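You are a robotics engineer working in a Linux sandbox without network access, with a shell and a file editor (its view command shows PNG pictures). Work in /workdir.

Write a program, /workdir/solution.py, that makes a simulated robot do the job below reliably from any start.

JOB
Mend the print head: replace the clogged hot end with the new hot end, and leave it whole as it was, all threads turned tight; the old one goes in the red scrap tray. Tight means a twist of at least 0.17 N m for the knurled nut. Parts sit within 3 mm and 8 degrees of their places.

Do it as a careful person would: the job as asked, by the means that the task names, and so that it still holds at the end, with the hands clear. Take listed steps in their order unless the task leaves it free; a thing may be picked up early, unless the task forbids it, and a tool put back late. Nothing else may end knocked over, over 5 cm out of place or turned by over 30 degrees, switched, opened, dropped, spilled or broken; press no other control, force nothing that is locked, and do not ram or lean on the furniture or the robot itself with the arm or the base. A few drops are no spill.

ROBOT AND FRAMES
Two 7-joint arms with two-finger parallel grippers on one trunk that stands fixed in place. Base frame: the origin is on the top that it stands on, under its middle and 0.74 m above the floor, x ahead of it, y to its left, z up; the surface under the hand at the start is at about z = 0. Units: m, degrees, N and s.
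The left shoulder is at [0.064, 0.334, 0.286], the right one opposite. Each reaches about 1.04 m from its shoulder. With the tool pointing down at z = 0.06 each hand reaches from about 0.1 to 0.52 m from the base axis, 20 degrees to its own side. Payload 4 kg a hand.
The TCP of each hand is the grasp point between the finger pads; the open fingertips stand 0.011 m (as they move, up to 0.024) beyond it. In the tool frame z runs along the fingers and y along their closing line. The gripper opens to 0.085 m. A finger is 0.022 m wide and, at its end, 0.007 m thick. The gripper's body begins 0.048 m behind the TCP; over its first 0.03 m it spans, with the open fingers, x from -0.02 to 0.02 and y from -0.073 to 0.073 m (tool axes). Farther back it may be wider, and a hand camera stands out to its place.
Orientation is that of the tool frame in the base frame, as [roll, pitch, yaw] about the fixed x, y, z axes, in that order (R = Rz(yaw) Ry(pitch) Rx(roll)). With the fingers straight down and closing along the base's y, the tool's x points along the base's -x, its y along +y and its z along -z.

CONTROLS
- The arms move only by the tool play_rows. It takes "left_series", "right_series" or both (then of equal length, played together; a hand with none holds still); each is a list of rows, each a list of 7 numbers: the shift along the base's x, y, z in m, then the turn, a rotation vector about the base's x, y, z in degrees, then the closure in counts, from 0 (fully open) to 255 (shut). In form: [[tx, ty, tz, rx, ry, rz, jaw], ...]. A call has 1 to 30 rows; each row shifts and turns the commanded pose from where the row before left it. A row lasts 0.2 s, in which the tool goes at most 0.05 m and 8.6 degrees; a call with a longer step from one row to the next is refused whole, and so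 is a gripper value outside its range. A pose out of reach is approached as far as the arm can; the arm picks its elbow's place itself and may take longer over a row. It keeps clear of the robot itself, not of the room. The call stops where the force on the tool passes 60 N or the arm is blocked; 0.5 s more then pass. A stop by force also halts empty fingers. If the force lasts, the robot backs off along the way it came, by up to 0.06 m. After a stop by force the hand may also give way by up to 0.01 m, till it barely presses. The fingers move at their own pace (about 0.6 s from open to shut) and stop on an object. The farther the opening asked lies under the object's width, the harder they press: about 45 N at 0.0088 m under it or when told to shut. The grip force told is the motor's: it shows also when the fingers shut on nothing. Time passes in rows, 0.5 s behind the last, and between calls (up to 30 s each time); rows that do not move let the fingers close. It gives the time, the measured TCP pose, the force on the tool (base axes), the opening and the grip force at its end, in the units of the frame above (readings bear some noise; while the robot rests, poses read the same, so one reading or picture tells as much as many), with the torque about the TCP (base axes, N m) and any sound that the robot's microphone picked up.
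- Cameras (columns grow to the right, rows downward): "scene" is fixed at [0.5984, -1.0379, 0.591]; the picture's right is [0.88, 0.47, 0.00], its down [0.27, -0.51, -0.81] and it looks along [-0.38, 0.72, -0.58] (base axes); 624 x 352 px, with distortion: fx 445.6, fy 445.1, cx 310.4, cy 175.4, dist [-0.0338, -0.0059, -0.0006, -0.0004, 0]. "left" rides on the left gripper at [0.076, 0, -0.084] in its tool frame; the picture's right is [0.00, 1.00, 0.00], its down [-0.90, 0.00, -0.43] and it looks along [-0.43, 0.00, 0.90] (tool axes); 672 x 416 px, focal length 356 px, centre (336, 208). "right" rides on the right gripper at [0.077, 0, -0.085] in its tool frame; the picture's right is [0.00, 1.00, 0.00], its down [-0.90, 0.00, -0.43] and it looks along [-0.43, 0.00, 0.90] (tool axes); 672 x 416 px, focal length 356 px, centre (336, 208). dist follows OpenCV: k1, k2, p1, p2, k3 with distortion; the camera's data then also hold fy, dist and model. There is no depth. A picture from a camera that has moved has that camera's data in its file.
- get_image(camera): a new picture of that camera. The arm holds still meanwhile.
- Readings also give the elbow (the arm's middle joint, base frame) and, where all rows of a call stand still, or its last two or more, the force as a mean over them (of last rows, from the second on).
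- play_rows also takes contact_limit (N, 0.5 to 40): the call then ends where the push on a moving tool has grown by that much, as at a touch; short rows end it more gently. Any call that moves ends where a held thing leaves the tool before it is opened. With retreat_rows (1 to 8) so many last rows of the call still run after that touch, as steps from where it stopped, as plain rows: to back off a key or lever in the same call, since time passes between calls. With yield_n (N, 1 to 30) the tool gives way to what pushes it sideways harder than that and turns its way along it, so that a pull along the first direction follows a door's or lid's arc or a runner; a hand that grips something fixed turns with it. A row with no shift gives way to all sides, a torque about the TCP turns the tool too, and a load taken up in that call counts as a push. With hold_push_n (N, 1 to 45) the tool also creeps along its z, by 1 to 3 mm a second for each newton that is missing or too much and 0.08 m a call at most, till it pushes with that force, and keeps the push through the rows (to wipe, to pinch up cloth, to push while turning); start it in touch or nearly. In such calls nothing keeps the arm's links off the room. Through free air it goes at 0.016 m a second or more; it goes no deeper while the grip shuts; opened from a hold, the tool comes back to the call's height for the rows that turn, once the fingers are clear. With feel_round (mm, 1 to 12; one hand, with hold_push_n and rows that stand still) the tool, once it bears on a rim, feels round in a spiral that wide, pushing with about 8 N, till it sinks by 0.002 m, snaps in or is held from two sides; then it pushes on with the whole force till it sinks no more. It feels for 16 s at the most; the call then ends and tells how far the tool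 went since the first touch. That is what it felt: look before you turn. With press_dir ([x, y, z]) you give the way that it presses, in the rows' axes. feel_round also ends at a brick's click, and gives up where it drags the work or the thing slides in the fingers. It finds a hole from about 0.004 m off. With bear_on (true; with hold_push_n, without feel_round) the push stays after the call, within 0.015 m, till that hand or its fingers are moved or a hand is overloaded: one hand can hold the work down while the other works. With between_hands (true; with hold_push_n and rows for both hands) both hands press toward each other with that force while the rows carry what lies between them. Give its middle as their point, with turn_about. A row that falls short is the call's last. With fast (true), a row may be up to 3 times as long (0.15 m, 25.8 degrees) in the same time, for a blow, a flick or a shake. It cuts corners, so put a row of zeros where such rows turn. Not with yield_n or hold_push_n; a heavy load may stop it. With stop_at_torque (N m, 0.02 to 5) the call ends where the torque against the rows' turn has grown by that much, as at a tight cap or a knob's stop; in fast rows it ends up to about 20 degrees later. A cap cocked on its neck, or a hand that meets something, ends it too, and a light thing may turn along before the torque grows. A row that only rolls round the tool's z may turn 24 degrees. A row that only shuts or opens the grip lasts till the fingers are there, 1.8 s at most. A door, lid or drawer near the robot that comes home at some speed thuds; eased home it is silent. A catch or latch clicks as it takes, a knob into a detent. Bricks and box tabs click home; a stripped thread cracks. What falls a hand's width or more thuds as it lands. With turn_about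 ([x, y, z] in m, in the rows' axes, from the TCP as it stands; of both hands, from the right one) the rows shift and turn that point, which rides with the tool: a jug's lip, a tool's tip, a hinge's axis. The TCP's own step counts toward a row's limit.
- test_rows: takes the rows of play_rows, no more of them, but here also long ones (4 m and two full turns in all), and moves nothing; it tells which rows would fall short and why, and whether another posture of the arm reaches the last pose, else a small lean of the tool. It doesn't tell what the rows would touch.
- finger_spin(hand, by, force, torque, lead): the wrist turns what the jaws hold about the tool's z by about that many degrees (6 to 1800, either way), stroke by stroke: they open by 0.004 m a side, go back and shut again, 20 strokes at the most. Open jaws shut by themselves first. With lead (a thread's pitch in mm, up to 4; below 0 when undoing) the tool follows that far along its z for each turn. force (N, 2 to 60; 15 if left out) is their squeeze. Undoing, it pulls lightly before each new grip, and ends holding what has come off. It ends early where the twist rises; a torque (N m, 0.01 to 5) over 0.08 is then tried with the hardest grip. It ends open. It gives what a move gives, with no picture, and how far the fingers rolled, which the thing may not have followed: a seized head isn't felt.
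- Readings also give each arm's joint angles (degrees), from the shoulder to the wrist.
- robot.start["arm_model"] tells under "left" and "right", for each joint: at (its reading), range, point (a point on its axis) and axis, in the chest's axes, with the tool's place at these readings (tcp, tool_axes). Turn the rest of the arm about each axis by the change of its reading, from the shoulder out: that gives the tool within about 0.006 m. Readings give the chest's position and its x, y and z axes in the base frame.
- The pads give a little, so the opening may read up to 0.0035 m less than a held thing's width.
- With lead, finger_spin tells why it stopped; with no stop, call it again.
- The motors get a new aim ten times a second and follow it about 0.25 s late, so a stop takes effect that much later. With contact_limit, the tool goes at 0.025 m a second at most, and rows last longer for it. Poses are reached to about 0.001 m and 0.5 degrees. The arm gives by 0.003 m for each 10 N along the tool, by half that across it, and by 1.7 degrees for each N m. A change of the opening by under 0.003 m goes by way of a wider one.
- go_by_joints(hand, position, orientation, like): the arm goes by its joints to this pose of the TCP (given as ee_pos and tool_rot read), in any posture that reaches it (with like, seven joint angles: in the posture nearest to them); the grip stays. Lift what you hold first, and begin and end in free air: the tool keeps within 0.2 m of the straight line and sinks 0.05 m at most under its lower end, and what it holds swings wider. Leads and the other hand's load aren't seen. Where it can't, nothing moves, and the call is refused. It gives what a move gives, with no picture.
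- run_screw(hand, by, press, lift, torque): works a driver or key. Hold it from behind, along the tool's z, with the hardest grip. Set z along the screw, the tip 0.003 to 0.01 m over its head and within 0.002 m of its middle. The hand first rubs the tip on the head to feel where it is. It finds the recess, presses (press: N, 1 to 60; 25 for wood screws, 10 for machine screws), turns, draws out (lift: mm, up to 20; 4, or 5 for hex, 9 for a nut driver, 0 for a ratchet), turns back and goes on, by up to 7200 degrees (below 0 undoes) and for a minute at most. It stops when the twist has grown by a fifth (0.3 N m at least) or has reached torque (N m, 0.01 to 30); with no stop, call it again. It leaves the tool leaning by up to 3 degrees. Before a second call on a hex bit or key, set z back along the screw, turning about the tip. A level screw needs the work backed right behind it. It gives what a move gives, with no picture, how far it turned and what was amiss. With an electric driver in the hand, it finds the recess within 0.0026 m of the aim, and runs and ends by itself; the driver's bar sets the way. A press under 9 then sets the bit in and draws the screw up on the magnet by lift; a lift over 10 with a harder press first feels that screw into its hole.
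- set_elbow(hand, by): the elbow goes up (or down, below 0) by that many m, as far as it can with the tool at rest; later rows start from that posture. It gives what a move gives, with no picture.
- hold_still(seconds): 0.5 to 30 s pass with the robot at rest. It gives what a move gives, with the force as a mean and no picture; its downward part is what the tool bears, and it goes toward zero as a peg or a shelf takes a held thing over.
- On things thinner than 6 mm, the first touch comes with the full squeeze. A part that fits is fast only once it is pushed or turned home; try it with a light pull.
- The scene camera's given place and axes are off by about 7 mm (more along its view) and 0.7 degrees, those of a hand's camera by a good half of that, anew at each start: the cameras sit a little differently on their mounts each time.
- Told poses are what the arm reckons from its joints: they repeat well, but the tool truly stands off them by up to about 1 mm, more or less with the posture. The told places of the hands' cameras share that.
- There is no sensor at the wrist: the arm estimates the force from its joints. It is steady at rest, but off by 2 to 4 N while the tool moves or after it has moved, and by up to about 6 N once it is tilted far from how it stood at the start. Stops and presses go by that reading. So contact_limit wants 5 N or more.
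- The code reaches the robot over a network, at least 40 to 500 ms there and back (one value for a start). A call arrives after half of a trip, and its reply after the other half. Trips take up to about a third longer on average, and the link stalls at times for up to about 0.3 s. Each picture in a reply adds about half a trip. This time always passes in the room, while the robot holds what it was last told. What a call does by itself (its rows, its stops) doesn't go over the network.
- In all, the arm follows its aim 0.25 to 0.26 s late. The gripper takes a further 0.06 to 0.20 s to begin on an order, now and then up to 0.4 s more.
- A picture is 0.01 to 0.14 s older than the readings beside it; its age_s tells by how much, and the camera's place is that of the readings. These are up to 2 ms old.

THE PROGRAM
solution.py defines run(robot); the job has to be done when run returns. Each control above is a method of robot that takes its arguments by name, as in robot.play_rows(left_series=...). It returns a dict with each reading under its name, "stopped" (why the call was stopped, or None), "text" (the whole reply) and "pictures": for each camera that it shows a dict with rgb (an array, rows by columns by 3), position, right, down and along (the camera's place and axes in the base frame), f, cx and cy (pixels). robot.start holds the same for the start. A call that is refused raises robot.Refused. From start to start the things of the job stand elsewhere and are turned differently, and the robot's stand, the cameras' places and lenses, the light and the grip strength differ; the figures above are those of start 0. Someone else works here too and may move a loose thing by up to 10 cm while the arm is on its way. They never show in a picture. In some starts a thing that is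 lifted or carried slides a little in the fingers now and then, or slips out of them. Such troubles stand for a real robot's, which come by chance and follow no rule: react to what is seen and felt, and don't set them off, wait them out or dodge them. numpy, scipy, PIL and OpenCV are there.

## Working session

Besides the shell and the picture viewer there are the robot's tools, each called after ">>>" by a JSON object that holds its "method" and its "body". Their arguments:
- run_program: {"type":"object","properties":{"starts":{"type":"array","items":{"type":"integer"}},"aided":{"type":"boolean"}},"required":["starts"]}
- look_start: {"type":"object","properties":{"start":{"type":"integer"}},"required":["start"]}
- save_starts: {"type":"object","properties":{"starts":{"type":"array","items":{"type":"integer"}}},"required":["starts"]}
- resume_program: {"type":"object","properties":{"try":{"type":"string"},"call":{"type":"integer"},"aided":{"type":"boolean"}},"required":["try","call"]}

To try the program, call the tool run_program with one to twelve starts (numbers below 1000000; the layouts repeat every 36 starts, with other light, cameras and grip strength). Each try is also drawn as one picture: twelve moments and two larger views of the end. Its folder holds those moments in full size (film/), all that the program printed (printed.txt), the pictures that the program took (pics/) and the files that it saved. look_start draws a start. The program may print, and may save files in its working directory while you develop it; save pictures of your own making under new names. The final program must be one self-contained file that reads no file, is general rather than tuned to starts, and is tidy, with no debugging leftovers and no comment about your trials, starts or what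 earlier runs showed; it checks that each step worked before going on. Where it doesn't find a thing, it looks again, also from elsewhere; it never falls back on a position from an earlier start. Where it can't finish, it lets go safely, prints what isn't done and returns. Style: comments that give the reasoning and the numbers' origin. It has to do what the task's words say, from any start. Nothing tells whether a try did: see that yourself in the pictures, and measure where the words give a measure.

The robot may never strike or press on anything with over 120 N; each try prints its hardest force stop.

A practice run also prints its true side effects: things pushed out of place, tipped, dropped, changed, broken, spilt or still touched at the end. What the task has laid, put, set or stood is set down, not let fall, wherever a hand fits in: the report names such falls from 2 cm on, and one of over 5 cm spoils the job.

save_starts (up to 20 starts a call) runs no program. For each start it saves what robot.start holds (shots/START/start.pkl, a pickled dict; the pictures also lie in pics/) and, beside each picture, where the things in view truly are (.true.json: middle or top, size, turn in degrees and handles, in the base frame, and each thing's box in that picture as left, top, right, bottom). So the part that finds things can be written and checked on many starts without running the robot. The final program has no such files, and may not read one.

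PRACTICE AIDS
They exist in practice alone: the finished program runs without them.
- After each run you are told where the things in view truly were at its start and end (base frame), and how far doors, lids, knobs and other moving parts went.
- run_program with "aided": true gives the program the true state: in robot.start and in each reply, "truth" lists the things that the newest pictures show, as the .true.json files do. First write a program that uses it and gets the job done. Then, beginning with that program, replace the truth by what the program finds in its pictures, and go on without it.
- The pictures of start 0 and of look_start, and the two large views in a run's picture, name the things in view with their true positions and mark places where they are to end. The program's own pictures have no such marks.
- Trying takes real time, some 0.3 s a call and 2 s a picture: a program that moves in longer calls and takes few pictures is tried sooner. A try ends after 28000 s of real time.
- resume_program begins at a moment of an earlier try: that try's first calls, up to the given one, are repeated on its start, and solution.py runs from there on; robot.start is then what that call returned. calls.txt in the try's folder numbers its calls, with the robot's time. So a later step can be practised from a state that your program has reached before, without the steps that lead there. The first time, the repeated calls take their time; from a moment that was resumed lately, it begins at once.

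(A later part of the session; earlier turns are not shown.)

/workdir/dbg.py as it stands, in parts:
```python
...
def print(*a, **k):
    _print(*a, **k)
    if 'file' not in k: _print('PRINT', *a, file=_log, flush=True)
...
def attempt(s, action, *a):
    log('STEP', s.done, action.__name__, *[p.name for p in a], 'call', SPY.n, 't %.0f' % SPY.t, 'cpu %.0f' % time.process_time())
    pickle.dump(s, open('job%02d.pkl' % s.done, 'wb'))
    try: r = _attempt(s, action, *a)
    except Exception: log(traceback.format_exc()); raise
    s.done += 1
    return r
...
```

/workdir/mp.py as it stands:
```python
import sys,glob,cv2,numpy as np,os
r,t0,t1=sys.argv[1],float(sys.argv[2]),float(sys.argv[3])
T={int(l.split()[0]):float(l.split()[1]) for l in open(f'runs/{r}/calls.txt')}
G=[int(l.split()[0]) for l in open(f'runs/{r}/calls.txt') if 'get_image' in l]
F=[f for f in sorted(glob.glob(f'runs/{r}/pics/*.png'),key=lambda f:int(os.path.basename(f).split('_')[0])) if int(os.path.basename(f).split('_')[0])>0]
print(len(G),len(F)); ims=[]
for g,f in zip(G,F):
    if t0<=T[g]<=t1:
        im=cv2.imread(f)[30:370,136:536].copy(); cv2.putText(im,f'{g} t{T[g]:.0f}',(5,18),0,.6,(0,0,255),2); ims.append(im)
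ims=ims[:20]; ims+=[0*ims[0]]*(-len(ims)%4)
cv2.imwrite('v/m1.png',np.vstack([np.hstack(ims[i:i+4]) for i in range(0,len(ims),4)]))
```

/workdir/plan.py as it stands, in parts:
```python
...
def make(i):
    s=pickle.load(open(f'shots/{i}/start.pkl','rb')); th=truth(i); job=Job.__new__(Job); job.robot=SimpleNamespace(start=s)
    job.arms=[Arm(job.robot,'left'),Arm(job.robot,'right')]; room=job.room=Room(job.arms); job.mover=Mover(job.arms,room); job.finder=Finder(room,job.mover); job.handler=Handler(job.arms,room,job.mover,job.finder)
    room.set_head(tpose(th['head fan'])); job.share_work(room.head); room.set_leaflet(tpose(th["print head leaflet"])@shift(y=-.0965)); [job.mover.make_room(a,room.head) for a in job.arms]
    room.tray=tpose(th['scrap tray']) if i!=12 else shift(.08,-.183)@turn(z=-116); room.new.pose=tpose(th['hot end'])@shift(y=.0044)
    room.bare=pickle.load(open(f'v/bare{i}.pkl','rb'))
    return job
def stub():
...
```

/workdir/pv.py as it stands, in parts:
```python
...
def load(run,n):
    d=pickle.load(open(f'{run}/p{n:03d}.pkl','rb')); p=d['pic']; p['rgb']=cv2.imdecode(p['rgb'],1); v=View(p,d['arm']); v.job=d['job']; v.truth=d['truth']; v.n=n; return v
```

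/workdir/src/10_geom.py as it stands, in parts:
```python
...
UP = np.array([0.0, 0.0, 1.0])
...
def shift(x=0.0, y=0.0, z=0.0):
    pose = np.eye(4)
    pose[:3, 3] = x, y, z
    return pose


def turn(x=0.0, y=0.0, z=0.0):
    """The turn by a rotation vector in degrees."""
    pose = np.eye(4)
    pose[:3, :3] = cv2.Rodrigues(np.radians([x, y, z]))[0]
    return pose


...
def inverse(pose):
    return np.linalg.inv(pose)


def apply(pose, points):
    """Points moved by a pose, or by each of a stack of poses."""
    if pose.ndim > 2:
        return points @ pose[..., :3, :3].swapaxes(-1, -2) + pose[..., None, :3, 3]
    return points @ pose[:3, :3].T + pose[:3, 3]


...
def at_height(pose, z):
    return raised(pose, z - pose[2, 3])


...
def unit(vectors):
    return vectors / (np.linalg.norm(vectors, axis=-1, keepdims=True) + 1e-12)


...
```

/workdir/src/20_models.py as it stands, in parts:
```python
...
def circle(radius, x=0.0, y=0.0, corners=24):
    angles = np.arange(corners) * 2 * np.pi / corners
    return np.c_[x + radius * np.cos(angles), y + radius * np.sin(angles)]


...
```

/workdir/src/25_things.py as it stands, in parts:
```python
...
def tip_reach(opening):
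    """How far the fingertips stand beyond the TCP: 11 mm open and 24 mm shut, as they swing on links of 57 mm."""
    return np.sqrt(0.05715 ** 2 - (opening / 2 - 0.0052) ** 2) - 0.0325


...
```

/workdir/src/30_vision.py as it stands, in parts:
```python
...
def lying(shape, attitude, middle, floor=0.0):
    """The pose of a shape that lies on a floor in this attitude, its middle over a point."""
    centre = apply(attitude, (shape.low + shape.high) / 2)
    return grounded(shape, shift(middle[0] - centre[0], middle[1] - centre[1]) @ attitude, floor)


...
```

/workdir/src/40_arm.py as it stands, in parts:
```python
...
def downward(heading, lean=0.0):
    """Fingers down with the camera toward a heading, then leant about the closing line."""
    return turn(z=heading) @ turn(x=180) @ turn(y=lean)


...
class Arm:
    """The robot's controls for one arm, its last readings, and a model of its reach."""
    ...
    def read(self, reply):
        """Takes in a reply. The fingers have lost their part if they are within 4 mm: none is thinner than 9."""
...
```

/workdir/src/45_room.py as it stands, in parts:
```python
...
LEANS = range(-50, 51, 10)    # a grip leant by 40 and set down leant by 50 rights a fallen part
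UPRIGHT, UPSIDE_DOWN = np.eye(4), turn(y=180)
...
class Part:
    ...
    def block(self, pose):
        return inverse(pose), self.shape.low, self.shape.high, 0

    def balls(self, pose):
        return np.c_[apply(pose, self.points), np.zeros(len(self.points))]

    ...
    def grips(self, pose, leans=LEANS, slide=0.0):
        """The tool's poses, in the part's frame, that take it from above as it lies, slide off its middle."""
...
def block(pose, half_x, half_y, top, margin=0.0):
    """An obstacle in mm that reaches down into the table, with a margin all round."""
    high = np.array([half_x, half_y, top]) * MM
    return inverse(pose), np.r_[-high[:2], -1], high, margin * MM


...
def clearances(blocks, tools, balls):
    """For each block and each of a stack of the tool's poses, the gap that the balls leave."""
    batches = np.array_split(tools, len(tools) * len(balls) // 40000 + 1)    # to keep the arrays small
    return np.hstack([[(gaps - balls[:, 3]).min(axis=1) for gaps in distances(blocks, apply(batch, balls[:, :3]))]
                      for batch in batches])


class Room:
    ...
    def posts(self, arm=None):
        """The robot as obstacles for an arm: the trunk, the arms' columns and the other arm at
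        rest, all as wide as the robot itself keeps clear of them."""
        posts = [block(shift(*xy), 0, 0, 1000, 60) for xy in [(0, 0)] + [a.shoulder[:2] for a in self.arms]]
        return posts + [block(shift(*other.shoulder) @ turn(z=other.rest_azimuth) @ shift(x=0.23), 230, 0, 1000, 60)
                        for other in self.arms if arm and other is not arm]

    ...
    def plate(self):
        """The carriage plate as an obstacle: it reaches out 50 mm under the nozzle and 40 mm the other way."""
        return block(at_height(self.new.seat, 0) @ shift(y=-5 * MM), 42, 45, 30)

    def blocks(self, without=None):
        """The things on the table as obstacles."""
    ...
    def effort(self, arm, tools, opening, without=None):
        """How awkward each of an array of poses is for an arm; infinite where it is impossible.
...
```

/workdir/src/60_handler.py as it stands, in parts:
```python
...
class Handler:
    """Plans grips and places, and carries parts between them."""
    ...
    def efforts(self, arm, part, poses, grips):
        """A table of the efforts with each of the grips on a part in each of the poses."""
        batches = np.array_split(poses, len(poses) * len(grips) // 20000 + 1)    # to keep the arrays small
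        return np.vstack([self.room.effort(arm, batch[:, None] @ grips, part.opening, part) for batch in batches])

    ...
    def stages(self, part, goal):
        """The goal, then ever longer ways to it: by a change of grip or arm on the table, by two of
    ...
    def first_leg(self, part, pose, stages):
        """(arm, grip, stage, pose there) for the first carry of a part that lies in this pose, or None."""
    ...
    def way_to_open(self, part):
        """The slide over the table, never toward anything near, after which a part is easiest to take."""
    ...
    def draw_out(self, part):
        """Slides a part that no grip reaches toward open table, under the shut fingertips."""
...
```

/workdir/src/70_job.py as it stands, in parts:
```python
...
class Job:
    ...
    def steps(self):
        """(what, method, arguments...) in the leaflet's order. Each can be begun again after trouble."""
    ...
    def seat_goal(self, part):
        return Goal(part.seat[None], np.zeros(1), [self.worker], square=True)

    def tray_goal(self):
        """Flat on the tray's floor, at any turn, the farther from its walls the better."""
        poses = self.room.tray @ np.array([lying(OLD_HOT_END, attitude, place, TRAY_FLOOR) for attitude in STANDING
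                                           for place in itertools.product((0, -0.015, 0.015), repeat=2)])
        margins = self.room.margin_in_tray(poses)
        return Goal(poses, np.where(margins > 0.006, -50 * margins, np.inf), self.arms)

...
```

View /workdir/v/m1.png

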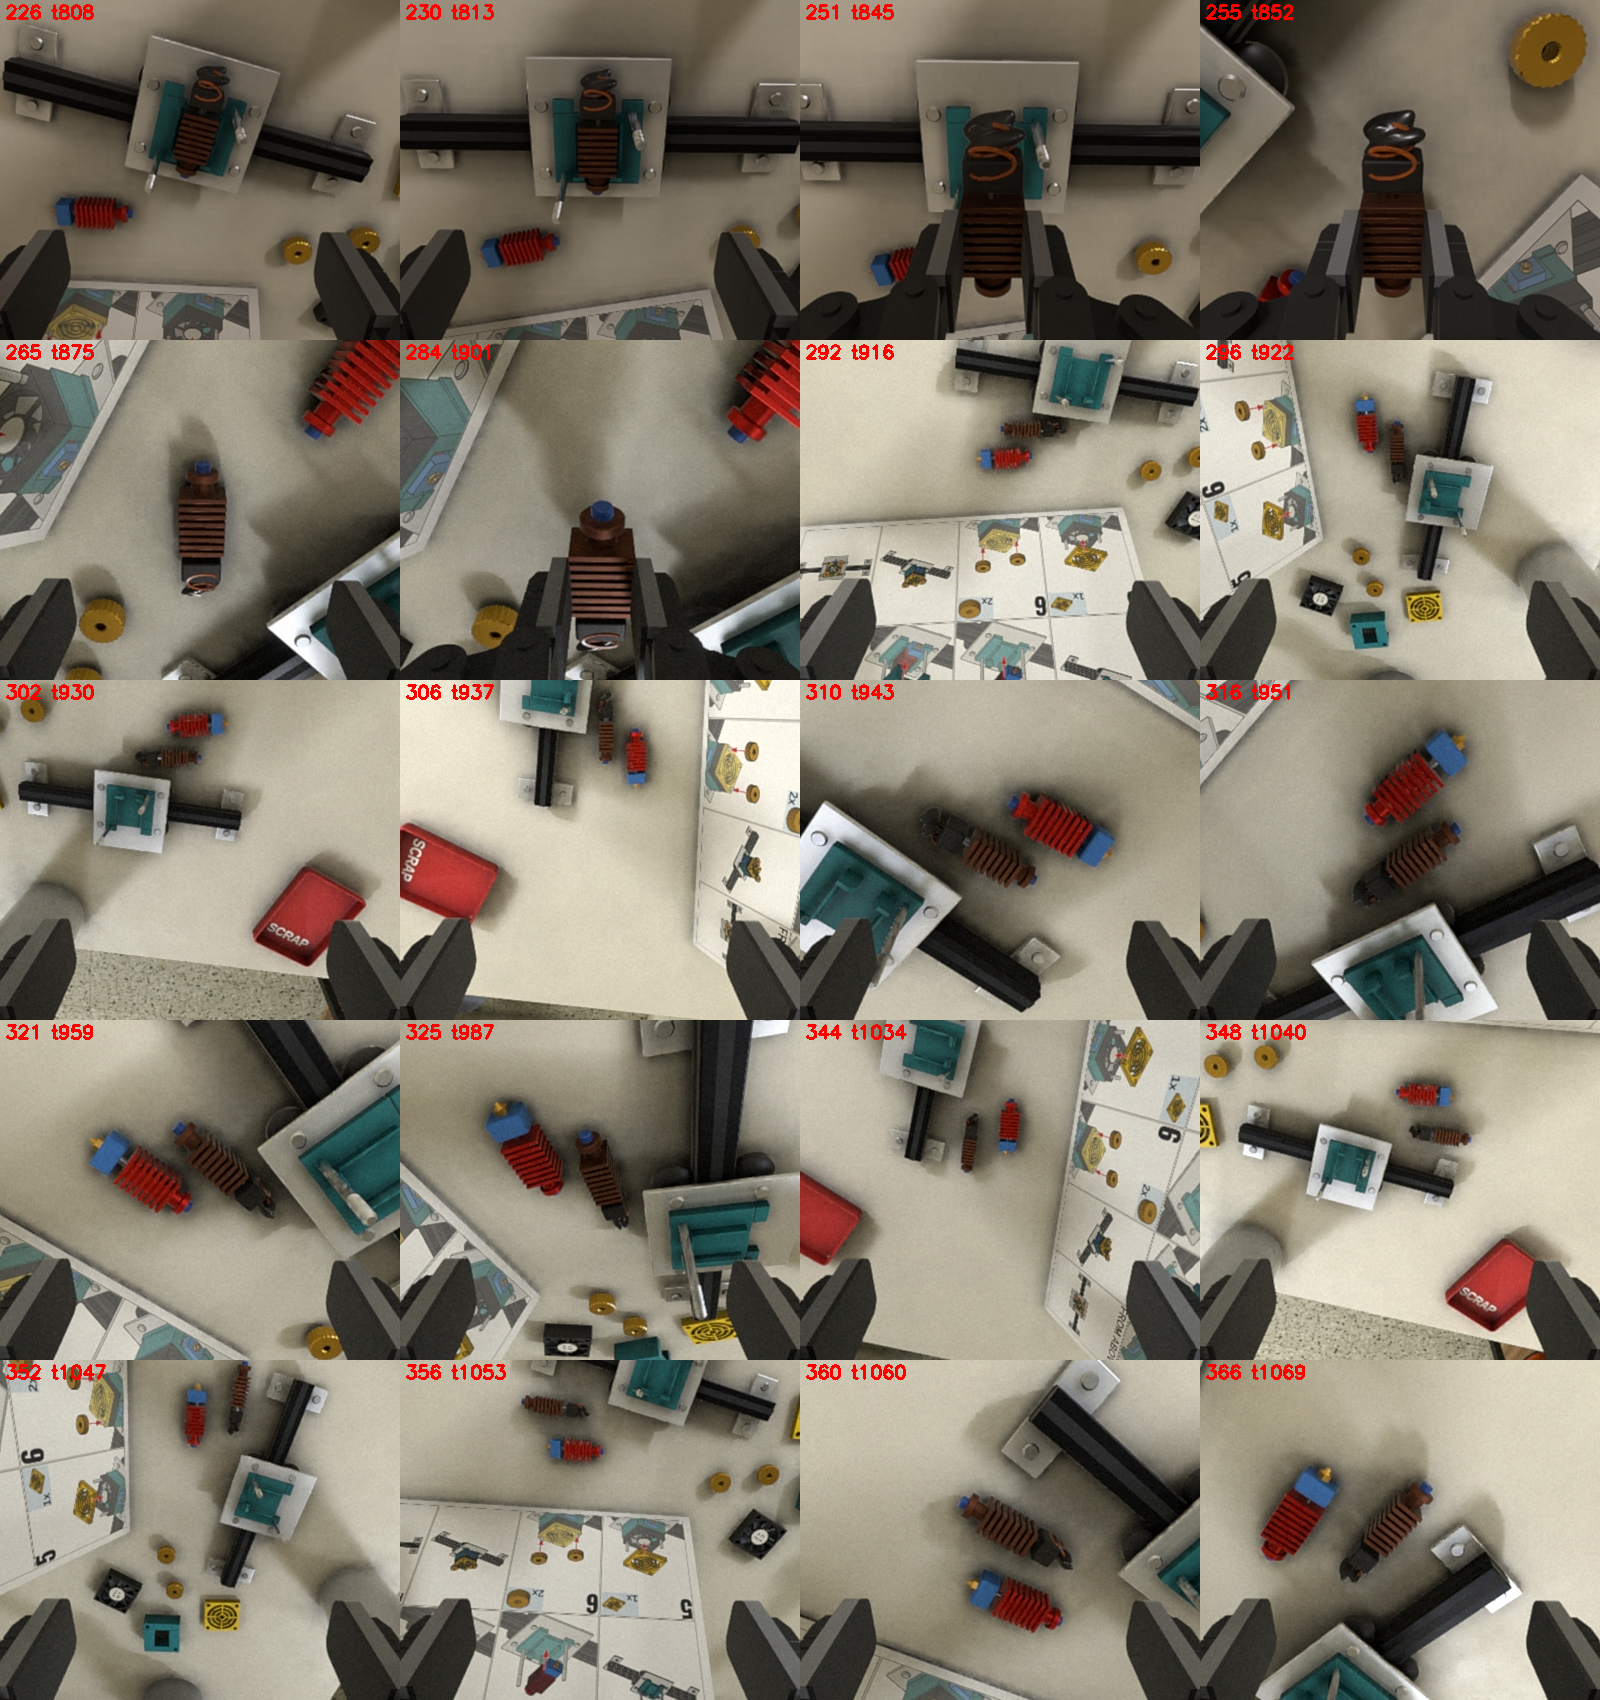

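```bash
cd /workdir && python3 mp.py 039_start72029 1075 1300 && python3 - <<'E'
import cv2
im=cv2.imread('/workdir/v/m1.png'); cv2.imwrite('/workdir/v/m1.png',im[:1020])
E
cat src/50_mover.py; sed -n '/def strain/,/def elbows/p' src/40_arm.py | head -60; cat plan.py
```

```text
118 118
# ---------------------------------------------------------------------------
# Getting about
# ---------------------------------------------------------------------------

class Mover:
    """Takes one hand at a time through free air while the other rests out of the way."""

    def __init__(self, arms, room):
        self.arms, self.room = arms, room

    def travel(self, arm, goal, *onward):
        """Goes to a goal, provided that the arm will reach the onward poses from there too."""
        for other in self.arms:
            if other is not arm:
                self.rest(other)
        self._go(arm, goal, *onward)

    def make_room(self, arm, head):
        """Has an arm rest farther out to its own side: 0.45 m from the head, or as far as the wall lets it."""
        azimuths = np.linspace(bearing(head[:3, 3] - arm.shoulder), np.copysign(80, arm.shoulder[1]), 100)
        poses = np.array([arm.rest_pose(azimuth) for azimuth in azimuths])
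        room = np.where(np.minimum.accumulate(self.room.wall_gaps(arm, poses)) > 0.02, apart(poses, head), 0)
        arm.rest_azimuth = azimuths[room.clip(max=0.45).argmax()]
        arm.resting &= apart(arm.pose, arm.rest_pose(arm.rest_azimuth)) < 0.01

    def rest(self, arm):
        if not arm.resting:
            self._go(arm, arm.rest_pose(arm.rest_azimuth))
            arm.resting = True

    def _go(self, arm, goal, *onward):
        """Takes the first route that the robot can follow. A goal that is not reached is noted, to be avoided."""
        for path in itertools.islice(self._routes(arm, goal), 8):
            if arm.can_follow(path, *onward):
                with contextlib.suppress(OutOfReach):
                    arm.follow(path)
                if np.linalg.norm((goal - arm.pose)[:3, 3]) < 4 * MM and angle_between(goal, arm.pose) < 3:
                    return
                break
        arm.refused.append(goal)
        arm.raise_elbow(0.2)    # upright, it is the farthest from everything
        raise OutOfReach(f'the {arm.name} hand cannot get to {goal[:3, 3].round(3)}')

    def _routes(self, arm, goal):
        """Up, across and down, no higher than the things on the way need.

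        After the direct route come ever longer ones, on which the hand turns where it is clear
        of the robot's posts. Last come those that graze the posts, for the robot itself to judge.
        """
        def closes_in(gaps, leeway):
            return gaps.min() < min(0, gaps[0], gaps[-1]) - leeway

        start, balls, blocks = arm.pose, arm.balls(), self.room.blocks() + [TABLE]
        step = 0.015 if arm.part else 0.035    # of the 0.05 m a row allowed; a part is carried gently
        first, last = arm.present_posture(), arm.posture(goal)
        detours = [[np.r_[azimuth, radius, end[2:5], np.clip(end[5], -150, 150)] for end in (first, last)]
                   for azimuth in range(-90, 91, 10) for radius in (0.31, 0.4, 0.49, 0.58)]
        detours.sort(key=lambda stops: apart(start, arm.pose_of(*stops[0])) + apart(arm.pose_of(*stops[1]), goal))
        for leeway, stops in itertools.product((2 * MM, 0.04), [[]] + detours):
            across = np.array(paced(arm.swing, [first, *stops, last], step))
            if (closes_in(clearances(self.room.posts(arm), across, balls).min(axis=0), leeway)
                    or closes_in(self.room.wall_gaps(arm, across), 0.01)):
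                continue
            # Each pose is raised until it passes 12 mm over everything.
            heights, low = across[:, 2, 3], np.arange(len(across))
            while len(low):
                low = low[(clearances(blocks, across[low], balls).min(axis=0) < 0.012) & (heights[low] < HIGH)]
                heights[low] += 0.005
            # One hump, begun a little early because the arm cuts corners.
            early = ndimage.maximum_filter1d(heights, 3)
            heights[:] = np.minimum(np.maximum.accumulate(early), np.maximum.accumulate(early[::-1])[::-1])
            yield paced(line, [start, across[0], *across, across[-1], goal], 1.2 * step)

    def look_at(self, arm, point, like, without=None, backs=(0.07, 0.11, 0.16)):
        """A view of a point from a pose near to like, with nothing in the way.

        The camera's axis crosses the tool's 0.075 m beyond the TCP, so the tool is aimed at it.
        """
        choices = np.array(list(itertools.product(range(0, 360, 30), (0, 20, -20, 40), backs)))
        tools = np.array([shift(*point) @ downward(bearing(like[:, 1]) + 90 + swing, lean) @ shift(z=-back)
                          for swing, lean, back in choices])
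        # Judged 25 mm lower than it is, to stay clear of a part that lies on top of what is known.
        costs = np.max([self.room.effort(arm, raised(tools, -0.025), opening)
                        for opening in np.linspace(0, WIDE_OPEN, 4)], axis=0)
        costs += angle_between(tools, like) / 60 + 15 * choices[:, 2] + np.where(arm.strain(tools) < 1, 0, np.inf)
        # What counts most is a free sight of a disc as large as a part.
        disc = point + np.c_[np.vstack([circle(radius) for radius in (0.01, 0.02, 0.03)]), np.zeros(72)]
        for i in np.flatnonzero(np.isfinite(costs)):
            costs[i] += 10 * self.room.out_of_sight((tools[i] @ arm.mount)[:3, 3], disc, without).mean()
        if np.isinf(costs.min()):
            raise OutOfReach(f'the {arm.name} hand cannot look at {point.round(3)}')
        return self.look_from(arm, tools[costs.argmin()])

    def look_from(self, arm, tool):
        """Open fingers hide the least; they open only there, where there is room."""
        self.travel(arm, tool)
        if arm.jaw and not arm.part:
            arm.open_to(WIDE_OPEN)
        return arm.picture()

    def nearer_arm(self, point):
        """The arm that stands more at ease over a point."""
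        def strain(arm):
            tool = shift(*point[:2], 0.12) @ downward(bearing(point - arm.shoulder))
            return arm.strain(tool[None])[0]
        return min(self.arms, key=strain)

    def look_round(self, point):
        """Four views from high over a point, a quarter turn apart: they cover 0.35 m all round."""
        arm, views = self.nearer_arm(point), []
        for twist in arm.nearest_first((-135, -45, 45, 135)):
            poses = np.array([arm.pose_of(azimuth, radius, HIGH, twist=twist)
                              for azimuth in range(-100, 101, 4) for radius in np.arange(0.3, 0.59, 0.04)])
            gaps = clearances(self.room.posts(arm), poses, hand_balls(WIDE_OPEN)).min(axis=0)
            clear = poses[np.minimum(gaps, self.room.wall_gaps(arm, poses)) > 0.01]
            views.append(self.look_from(arm, clear[apart(clear, shift(*point)).argmin()]))
        return views


    def strain(self, tools):
        """For a stack of poses, how near the arm is to a limit: 0 at ease, 1 at the limit."""
        wrist, elbow = self.joints(tools)
        forearm, outward = (np.einsum('ni,nij->jn', unit(v), tools[:, :3, :3])
                            for v in (wrist - elbow, wrist * [1, 1, 0]))
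        span, bend = np.linalg.norm(wrist, axis=1), np.degrees(np.arccos(forearm[2]))
        # The joints end at spans of 0.245 and 0.735 m, a bend of 117 and a twist of 175 degrees.
        # With hardly any bend the wrist is singular and has to spin to follow the hand.
        # Swung round by much over a quarter turn, the upper arm comes to the trunk.
        measures = ((span, 0.33, 0.27), (span, 0.66, 0.72), (bend, 95, 113), (bend, 25, 8),
                    (abs(bearing(forearm)), 100, 155), (abs(bearing(outward)), 100, 155),
                    (abs(bearing(wrist.T)), 88, 98))
        return np.max([(value - easy) / (limit - easy) for value, easy, limit in measures], axis=0).clip(0)


"""Offline check of the planner: a kinematic stand-in for the robot, and no vision."""
import sys,glob,os,time,io,contextlib
from types import SimpleNamespace
from dev import *
os.chdir('/tmp'); exec(compile(''.join(open(f).read() for f in sorted(glob.glob('/workdir/'+os.environ.get('SRC','src')+'/*.py'))),'solution','exec')); os.chdir('/workdir')
import types; sys.modules['sol']=sys.modules['__main__']
def _spy(): return None
def _shape(k): return globals()[k]
def make(i):
    s=pickle.load(open(f'shots/{i}/start.pkl','rb')); th=truth(i); job=Job.__new__(Job); job.robot=SimpleNamespace(start=s)
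    job.arms=[Arm(job.robot,'left'),Arm(job.robot,'right')]; room=job.room=Room(job.arms); job.mover=Mover(job.arms,room); job.finder=Finder(room,job.mover); job.handler=Handler(job.arms,room,job.mover,job.finder)
    room.set_head(tpose(th['head fan'])); job.share_work(room.head); room.set_leaflet(tpose(th["print head leaflet"])@shift(y=-.0965)); [job.mover.make_room(a,room.head) for a in job.arms]
    room.tray=tpose(th['scrap tray']) if i!=12 else shift(.08,-.183)@turn(z=-116); room.new.pose=tpose(th['hot end'])@shift(y=.0044)
    room.bare=pickle.load(open(f'v/bare{i}.pkl','rb'))
    return job
def stub():
    def play(a,path,**k): a.resting=False; a.pose=path[-1]; a.wound=np.unwrap([a.wound]+[a.posture(p)[5] for p in path],period=360)[-1]; a.opening=a.part.width if a.part else max(WIDE_OPEN*(1-a.jaw/255),getattr(a,'w',0) if a.jaw>250 else 0); ROWS[0]+=len(path); return False
    def can(a,path,*o):
        s=a.strain(np.array(path)).max()
        if s>1.3: OUT.append('[path strain %.2f]'%s)
        return True
    Arm.play=Arm.follow=play; Arm.raise_elbow=lambda a,b:None; Arm.can_follow=can; Arm.wait=lambda a:None; Arm.picture=lambda a:SimpleNamespace(tool=a.pose)
    def spin(a,by,**k): a.stopped='come off' if by<0 else ''; a.pose=a.pose@turn(z=np.sign(by)*min(130,abs(by)/10)); a.wound=a.present_posture()[5]; return by>0
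    Arm.spin=spin; Finder.check=lambda s,arm,part,like:s.mover.look_at(arm,apply(part.pose,part.middle),like,part); Finder.measure_hold=lambda s,a:a.picture(); Finder.check_tray=lambda s,v:None
    def lower(s,arm,tool,step=0,feel=0): arm.pose=tool; return 0
    Handler.lower=lower; cg,cp=Handler.first_leg,Handler.choose_place
    def choose_grip(s,part,pose,st):
        r=cg(s,part,pose,st); assert r,'NOGRIP '+part.name; arm,g=r[:2]; arm.w=part.width; T=pose@g; OUT.append('%s:%s%d(%.1f)'%(part.name[:3],arm.name[0].upper(),round(180-tilt(T)),s.room.effort(arm,T,part.opening,part))); return r
    def choose_place(s,arm,st):
        stage,p=cp(s,arm,st); OUT.append('>%d,%d'%tuple(p[:2,3]*100) if len(stage.poses)>1 else '>'); return stage,p
    Handler.first_leg,Handler.choose_place=choose_grip,choose_place
    def find_old(j): j.room.old.pose=j.room.new.seat=raised(j.room.head,.036)
    Job.find_old=find_old
OUT=[]; ROWS=[0]
if __name__=='__main__' and len(sys.argv)>1:
    stub()
    for i in ([i for i in range(int(sys.argv[2]),36,2) if os.path.exists(f'v/bare{i}.pkl')] if sys.argv[1]=='all' else map(int,sys.argv[1:])):
        job=make(i); OUT.clear(); t0=time.time(); b=io.StringIO()
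        with contextlib.redirect_stdout(b):
            try:
                for st in job.steps()[3:-2]:
                    n=len(OUT); job.attempt(*st[1:])
                    if 'hot end' not in st[0] or 'ways' in st[0]: OUT[n:]=[o for o in OUT[n:] if o[0]=='[']
            except Trouble as t: print('FAIL',st[0],t)
        print(i,' '.join(OUT),'%.0fs'%(time.time()-t0),sorted(set(b.getvalue().split('\n')[:-1])) or '')
def topmap(job,tag='',S=600):
    room=job.room; x,y=np.meshgrid(np.arange(-.15,.58,1/S),np.arange(.2,-.62,-1/S)); P=np.dstack([x,y,0*x+.002]); im=np.full(x.shape+(3,),255,np.uint8)
    px=lambda p:(int((p[0]+.15)*S),int((.2-p[1])*S))
    im[np.min(list(distances(room.posts(),P)),0)<=0]=(150,150,150); im[np.min(list(distances(room.blocks(),P)),0)<=0]=(200,160,120)
    for p in room.bare.places(): cv2.circle(im,px(p),1,(0,160,0),-1)
    for p in room.kept_free:
        if p[2]-p[3]<.03: cv2.circle(im,px(p),1,(0,120,255),-1)
    for part in room.others(None): cv2.polylines(im,[cv2.convexHull(np.array([px(p) for p in apply(part.pose,part.shape.corners)]))],True,(0,0,255))
    cv2.circle(im,px(job.arms[0].shoulder),int(.715*S),(0,0,0)); cv2.circle(im,px(job.arms[1].shoulder),int(.3*S),(0,0,0)); cv2.putText(im,str(tag),(5,20),0,.6,(0,0,0))
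    return im
```

View /workdir/v/m1.png

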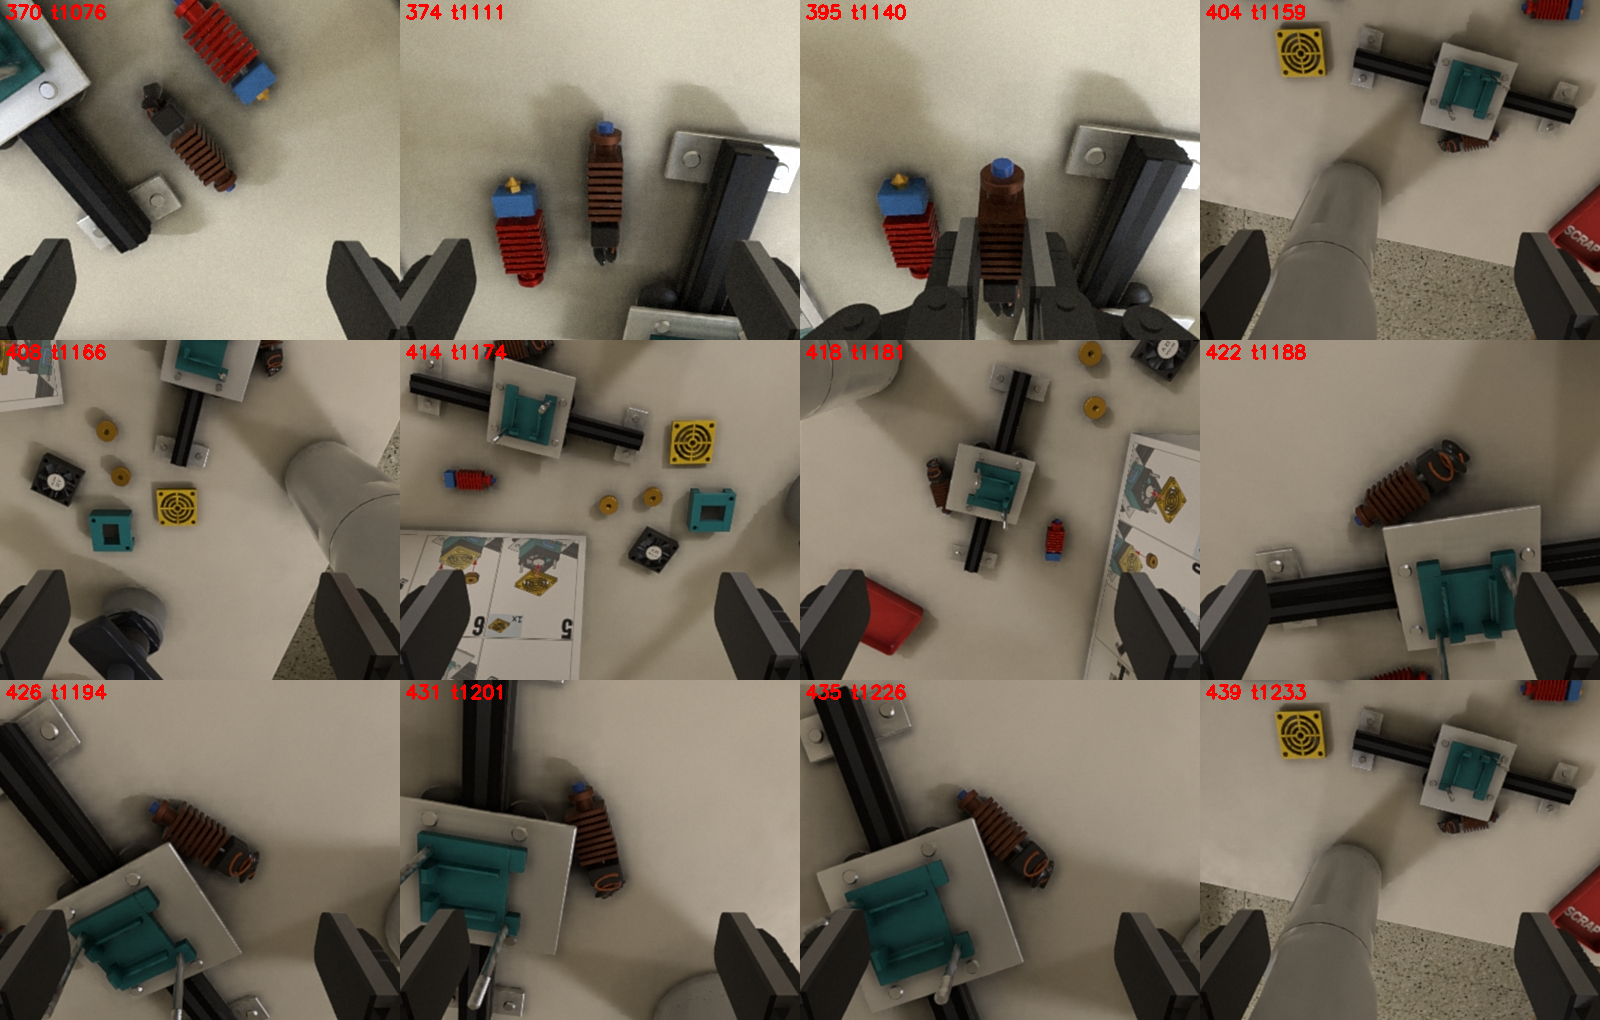

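```bash
cd /workdir && nproc && cat > d1.py <<'E'
import sys; sys.argv=sys.argv[:1]
exec(open('/workdir/plan.py').read())
stub()
job=make(29); room=job.room; H=job.handler
with contextlib.redirect_stdout(io.StringIO()):
    for st in job.steps()[3:10]: job.attempt(*st[1:])
part=room.old
part.pose=shift(.235,-.341)@turn(z=-109)@shift(y=.0078)
print((inverse(room.head)@part.pose)[:3,3])
print('best slide',H.way_to_open(part)[:2,3])
middle=apply(part.pose,part.middle); to_top=.008
for step in circle(0.02,corners=12).tolist()+circle(0.04,corners=12).tolist():
    slide=shift(*step)
    touch = shift(*middle + UP * to_top - 0.008 * unit(slide[:3, 3]))
    tools = np.array([touch @ downward(heading, lean) @ shift(np.sign(lean) * 0.008, 0, -tip_reach(0)) for heading in range(0, 360, 30) for lean in LEANS])
    e=np.array([room.effort(arm, np.array([tools, slide @ tools]), 0, part) for arm in job.arms])
    g=np.hstack([H.efforts(arm, part, (slide@part.pose)[None], part.grips(part.pose)) for arm in job.arms]).min()
    print(np.round(step,3),np.isfinite(e).sum(-1).tolist(),np.isfinite(e.sum(1)).sum(-1),round(g,2))
E
python3 d1.py
```

```text
2
[ 0.03175933 -0.05951321  0.        ]
best slide [-1.10218212e-17 -6.00000000e-02]
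[0.02 0.  ] [[22, 0], [8, 0]] [0 0] inf
[0.017 0.01 ] [[27, 0], [11, 0]] [0 0] inf
[0.01  0.017] [[28, 0], [13, 0]] [0 0] inf
[0.   0.02] [[21, 0], [10, 0]] [0 0] inf
[-0.01   0.017] [[9, 0], [3, 0]] [0 0] inf
[-0.017  0.01 ] [[4, 13], [0, 3]] [4 0] inf
[-0.02  0.  ] [[0, 25], [0, 11]] [0 0] inf
[-0.017 -0.01 ] [[0, 28], [0, 13]] [0 0] inf
[-0.01  -0.017] [[0, 30], [0, 17]] [0 0] inf
[-0.   -0.02] [[0, 31], [0, 16]] [0 0] inf
[ 0.01  -0.017] [[4, 16], [0, 7]] [4 0] inf
[ 0.017 -0.01 ] [[11, 2], [1, 0]] [2 0] inf
[0.04 0.  ] [[22, 9], [8, 4]] [3 2] inf
[0.035 0.02 ] [[27, 0], [11, 0]] [0 0] inf
[0.02  0.035] [[28, 0], [13, 0]] [0 0] inf
[0.   0.04] [[21, 0], [10, 0]] [0 0] inf
[-0.02   0.035] [[9, 0], [3, 0]] [0 0] inf
[-0.035  0.02 ] [[4, 28], [0, 8]] [4 0] inf
[-0.04  0.  ] [[0, 22], [0, 9]] [0 0] 1.9
[-0.035 -0.02 ] [[0, 20], [0, 10]] [0 0] 1.15
[-0.02  -0.035] [[0, 20], [0, 14]] [0 0] 0.98
[-0.   -0.04] [[0, 19], [0, 18]] [0 0] 1.08
[ 0.02  -0.035] [[4, 19], [0, 17]] [2 0] 0.99
[ 0.035 -0.02 ] [[11, 21], [1, 17]] [9 1] 1.45
```

```bash
cd /workdir && cat > d2.py <<'E'
"""Fallen parts at random: does the planner get hold of them (slides taken as perfect)?"""
import sys; A=sys.argv[1:]; sys.argv=sys.argv[:1]
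exec(open('/workdir/plan.py').read())
stub()
seed,n=int(A[0]),int(A[1]); rng=np.random.default_rng(seed); t0=time.time()
play0=Arm.play; SL=[]
def play(a,path,**k):
    if k.get('contact_limit')==20: SL.append((path[-1]-a.pose)[:2,3])
    return play0(a,path,**k)
Arm.play=play
for i in rng.choice([29,22,5,14,28,33,9,20],3,replace=False):
    job=make(i); room=job.room; H=job.handler
    with contextlib.redirect_stdout(io.StringIO()):
        for st in job.steps()[3:10]: job.attempt(*st[1:])
    room.old.pose=None
    for k in range(n):
        part=room.parts[rng.integers(7)]; keep=part.pose
        while True:
            xy=apply(room.head,np.r_[rng.normal(0,.075,2),0])[:2]; ai=rng.integers(len(part.attitudes)) if rng.random()<.4 else 0; yaw=rng.uniform(0,360)
            pose=lying(part.shape,turn(z=yaw)@part.attitudes[ai],xy)
            B=room.blocks(part); pl=room.plate()
            B=[b for b in B if not (np.allclose(b[0],pl[0]) and np.allclose(b[2],pl[2]))]+[(*pl[:3],0) if apply(pose,part.points)[:,2].max()>.025 else block(at_height(room.new.seat,0)@shift(y=-.005),34,37,30)]
            if clearances(B+room.posts(),pose[None],part.balls(UPRIGHT)).min()>.0005 and (inverse(room.leaflet)@pose)[1,3]<0 and (inverse(room.head)@pose)[1,3]>-.17: break
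        part.pose=pose; goal=job.tray_goal() if part is room.old else job.seat_goal(part); res='loop'
        for a in job.arms: a.refused.clear()
        for tries in range(6):
            if H.first_leg(part,part.pose,H.stages(part,goal)): res='ok'; break
            SL.clear(); p=part.pose
            try: H.draw_out(part); part.pose=shift(*SL[0])@p
            except Trouble as t:
                part.pose=p
                if 'out of reach' in str(t): res='stuck'; break
        print(i,k,part.name,'att',ai,(apply(inverse(room.head)@pose,part.middle)[:2]*1000).round(),round(yaw),res,tries,'%.0fs'%(time.time()-t0),flush=True)
        part.pose=keep
E
(OMP_NUM_THREADS=1 OPENBLAS_NUM_THREADS=1 SRC=src_bak7 python3 d2.py 1 50 > v/mc_a1.txt 2>&1 & OMP_NUM_THREADS=1 OPENBLAS_NUM_THREADS=1 SRC=src_bak7 python3 d2.py 2 50 > v/mc_a2.txt 2>&1; wait); cat v/mc_a?.txt | awk '{print $(NF-2),$(NF-1)}' | sort | uniq -c; grep -hv " ok " v/mc_a?.txt; tail -qn1 v/mc_a?.txt
```

```text
      1 27, in
      1 H.first_leg(part,part.pose,H.stages(part,goal)): res='ok';
     13 ok 0
      1 recent call
Traceback (most recent call last):
  File "/workdir/d2.py", line 27, in <module>
    if H.first_leg(part,part.pose,H.stages(part,goal)): res='ok'; break
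       ~~~~~~~~~~~^^^^^^^^^^^^^^^^^^^^^^^^^^^^^^^^^^^^
  File "<string>", line 28, in choose_grip
AssertionError: NOGRIP new hot end
Traceback (most recent call last):
  File "/workdir/d2.py", line 27, in <module>
    if H.first_leg(part,part.pose,H.stages(part,goal)): res='ok'; break
       ~~~~~~~~~~~^^^^^^^^^^^^^^^^^^^^^^^^^^^^^^^^^^^^
  File "<string>", line 28, in choose_grip
AssertionError: NOGRIP clogged hot end
AssertionError: NOGRIP new hot end
AssertionError: NOGRIP clogged hot endawk: cmd. line:1: (FILENAME=- FNR=17) fatal: attempt to access field -1
```

```bash
cd /workdir && cat dbg.py | head -40 | cut -c1-220; ls runs | grep -E "start(30|66|390)$"
```

```text
# ======================= development hooks =======================
import pickle, time, os, sys, traceback
RESUME = None
np.set_printoptions(suppress=True)
_log = open('log.txt', 'w')
def log(*a): print(*a, file=_log, flush=True)
def ps(T):
    return 'None' if T is None else '%s y%.1f t%.1f' % ((T[:3, 3] * 1000).round(1).tolist(), bearing(T[:, 0]), tilt(T))
def hs(H):
    R = H @ turn(x=180); return '%s lean %.1f roll %.1f' % ((H[:3, 3] * 1000).round(2).tolist(), np.degrees(np.arctan2(R[0, 2], R[2, 2])), np.degrees(np.arcsin(R[1, 2])))
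class Spy:
    def __init__(s, r): s.r = r; s.start = r.start; s.Refused = r.Refused; s.n = 0; s.t = 0; s.truth = None; s.pics = 0; s.wall = 1
    def __reduce__(s): return (_spy, ())
    def __getattr__(s, n):
        if n.startswith('__'): raise AttributeError(n)
        def f(**k):
            o = getattr(s.r, n)(**k); s.n += 1; s.t = o.get('time') or s.t; s.last = o
            if 'left_elbow' in o and 'JOB' in globals(): s.wall = min(s.wall, JOB.room.wall @ np.r_[o['left_elbow'], 1])
            if n == 'get_image': s.truth = o.get('truth'); s.pics += 1; s.pic = o['pictures'][k['camera']]
            else:
                ex = [x for x in o['text'].split('\n') if not x.startswith(('left_', 'right_', 'chest', 'time', 'every row')) and 'joints allow' not in x]
                h = k.get('hand') or ('left' if 'left_series' in k else 'right')
                if ex: log('      #%d t%.0f %s' % (s.n, s.t, n), '; '.join(ex).replace("the force on the tool changed by as much as was asked; the commanded pose now lies on the row's line, as far along as the tool got",
            return o
        return f
def _spy(): return SPY
def hook(owner, name, after=None, before=None):
    old = owner[name] if isinstance(owner, dict) else getattr(owner, name)
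    def new(*a, **k):
        if before: before(*a, **k)
        t0 = time.process_time(); r = old(*a, **k)
        if after: after(r, time.process_time() - t0, *a, **k)
        return r
    new.__name__ = name
    owner.__setitem__(name, new) if isinstance(owner, dict) else setattr(owner, name, new)
def _pic(v, dt, arm):
    v.n = SPY.pics; p = dict(SPY.pic); p['rgb'] = cv2.imencode('.png', p['rgb'])[1]
    pickle.dump(dict(pic=p, job=JOB, arm=arm, truth=SPY.truth), open('p%03d.pkl' % v.n, 'wb'))
013_start30
016_start66
036_start390
```

```bash
cd /workdir && python3 - <<'E'
s=open('d2.py').read()
s=s.replace("stub()\n","FL=Handler.first_leg; stub(); Handler.first_leg=FL\n")
open('d2.py','w').write(s)
E
cat > mc.sh <<'E'
# mc.sh srcdir tag
cd /workdir; export OMP_NUM_THREADS=1 OPENBLAS_NUM_THREADS=1
SRC=$1 python3 d2.py 1 50 > v/mc_$2_1.txt 2>&1 & SRC=$1 python3 d2.py 2 50 > v/mc_$2_2.txt 2>&1; wait
cat v/mc_$2_?.txt | awk '{print $(NF-2),$(NF-1)}' | sort | uniq -c; grep -hv " ok " v/mc_$2_?.txt
E
python3 - <<'E'
import sys; sys.argv=sys.argv[:1]
exec(open('/workdir/plan.py').read())
import __main__
for d in sorted(glob.glob('runs/03[26]_start*')):
    last=None; out=[]
    for f in sorted(glob.glob(d+'/p[0-9]*.pkl')):
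        class U(pickle.Unpickler):
            def find_class(s,m,n):
                try: return super().find_class(m,n)
                except Exception: return getattr(__main__,n)
        try: p=U(open(f,'rb')).load()
        except Exception as e: out.append(str(e)); break
        for t in p['truth'] or []:
            if 'leaflet' in t['name']:
                m=np.array(t['middle'])
                if last is not None and np.abs(m-last).max()>.0003: out.append((f[-8:-4],((m-last)*1000).round(1).tolist()))
                last=m
    print(d[5:],out)
E
```

```text
Traceback (most recent call last):
  File "<stdin>", line 15, in <module>
KeyError: 'middle'
```

```bash
cd /workdir && bash mc.sh src_bak7 a
```

```text
      1 1636, in
      1 1712, in
      1 1956, in
      1 2094, in
      1 by the
      1 recent call
Traceback (most recent call last):
  File "solution", line 2094, in attempt
  File "solution", line 1956, in take_off
  File "solution", line 1636, in bring
  File "solution", line 1712, in fetch
Trouble: the fan guard was missed by the fingers

During handling of the above exception, another exception occurred:

Traceback (most recent call last):
  File "/workdir/d2.py", line 14, in <module>
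    for st in job.steps()[3:10]: job.attempt(*st[1:])
                                 ~~~~~~~~~~~^^^^^^^^^
  File "solution", line 2095, in attempt
AttributeError: 'types.SimpleNamespace' object has no attribute 'Refused'
Traceback (most recent call last):
  File "solution", line 2094, in attempt
  File "solution", line 1956, in take_off
  File "solution", line 1636, in bring
  File "solution", line 1712, in fetch
Trouble: the fan guard was missed by the fingers

During handling of the above exception, another exception occurred:

Traceback (most recent call last):
  File "/workdir/d2.py", line 14, in <module>
    for st in job.steps()[3:10]: job.attempt(*st[1:])
                                 ~~~~~~~~~~~^^^^^^^^^
  File "solution", line 2095, in attempt
AttributeError: 'types.SimpleNamespace' object has no attribute 'Refused'awk: cmd. line:1: (FILENAME=- FNR=7) fatal: attempt to access field -2
```

```bash
cd /workdir && sed -i 's/; Handler.first_leg=FL$//; s/if H.first_leg(part,part.pose/if FL(H,part,part.pose/' d2.py && cat > d3.py <<'E'
import sys; A=sys.argv[1:]; sys.argv=sys.argv[:1]
exec(open('/workdir/plan.py').read())
import __main__
class U(pickle.Unpickler):
    def find_class(s,m,n):
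        try: return super().find_class(m,n)
        except Exception: return getattr(__main__,n)
for d in sorted(glob.glob(f'runs/{A[0]}_start*')):
    last=None; out=[]
    for f in sorted(glob.glob(d+'/p[0-9]*.pkl')):
        p=U(open(f,'rb')).load()
        for t in p['truth'] or []:
            if 'leaflet' in t['name']:
                m=np.array([v for k,v in t.items() if isinstance(v,(list,tuple)) and len(v)==3][0])
                if last is None and not out and d==sorted(glob.glob(f'runs/{A[0]}_start*'))[0]: print(t)
                if last is not None and np.abs(m-last).max()>.0003: out.append((f[-8:-4],((m-last)*1000).round(1).tolist()))
                last=m
    print(d[5:],out)
E
python3 d3.py "03[26]"
```

```text
{'name': 'print head leaflet', 'centre': [0.52, -0.137, 0.133], 'size': [0.42, 0.193, 0.265], 'yaw': -36.0, 'tilt': 0, 'foot_top_z': [0.0, 0.265]}
032_start366 []
032_start367 []
032_start369 []
032_start370 []
032_start371 []
032_start373 []
032_start374 []
032_start375 []
032_start377 []
032_start378 []
032_start379 []
032_start393 []
036_start380 []
036_start381 []
036_start382 []
036_start383 []
036_start384 []
036_start385 []
036_start386 []
036_start387 []
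036_start389 []
036_start390 []
036_start391 []
036_start394 []
```

```bash
cd /workdir && bash mc.sh src_bak7 a
```

```text
    278 ok 0
     13 ok 1
      1 ok 2
      8 stuck 0
14 17 first nut att 4 [-50.  41.] 221 stuck 0 40s
14 33 new hot end att 0 [ -73. -112.] 4 stuck 0 61s
14 40 clogged hot end att 0 [-42.  44.] 91 stuck 0 62s
5 8 new hot end att 0 [-40. -54.] 195 stuck 0 84s
5 39 new hot end att 1 [-30.  45.] 56 stuck 0 185s
22 22 first nut att 0 [-56. -36.] 38 stuck 0 80s
22 36 clogged hot end att 0 [-84. 113.] 220 stuck 0 92s
33 20 clogged hot end att 0 [16. 49.] 218 stuck 0 318s
```

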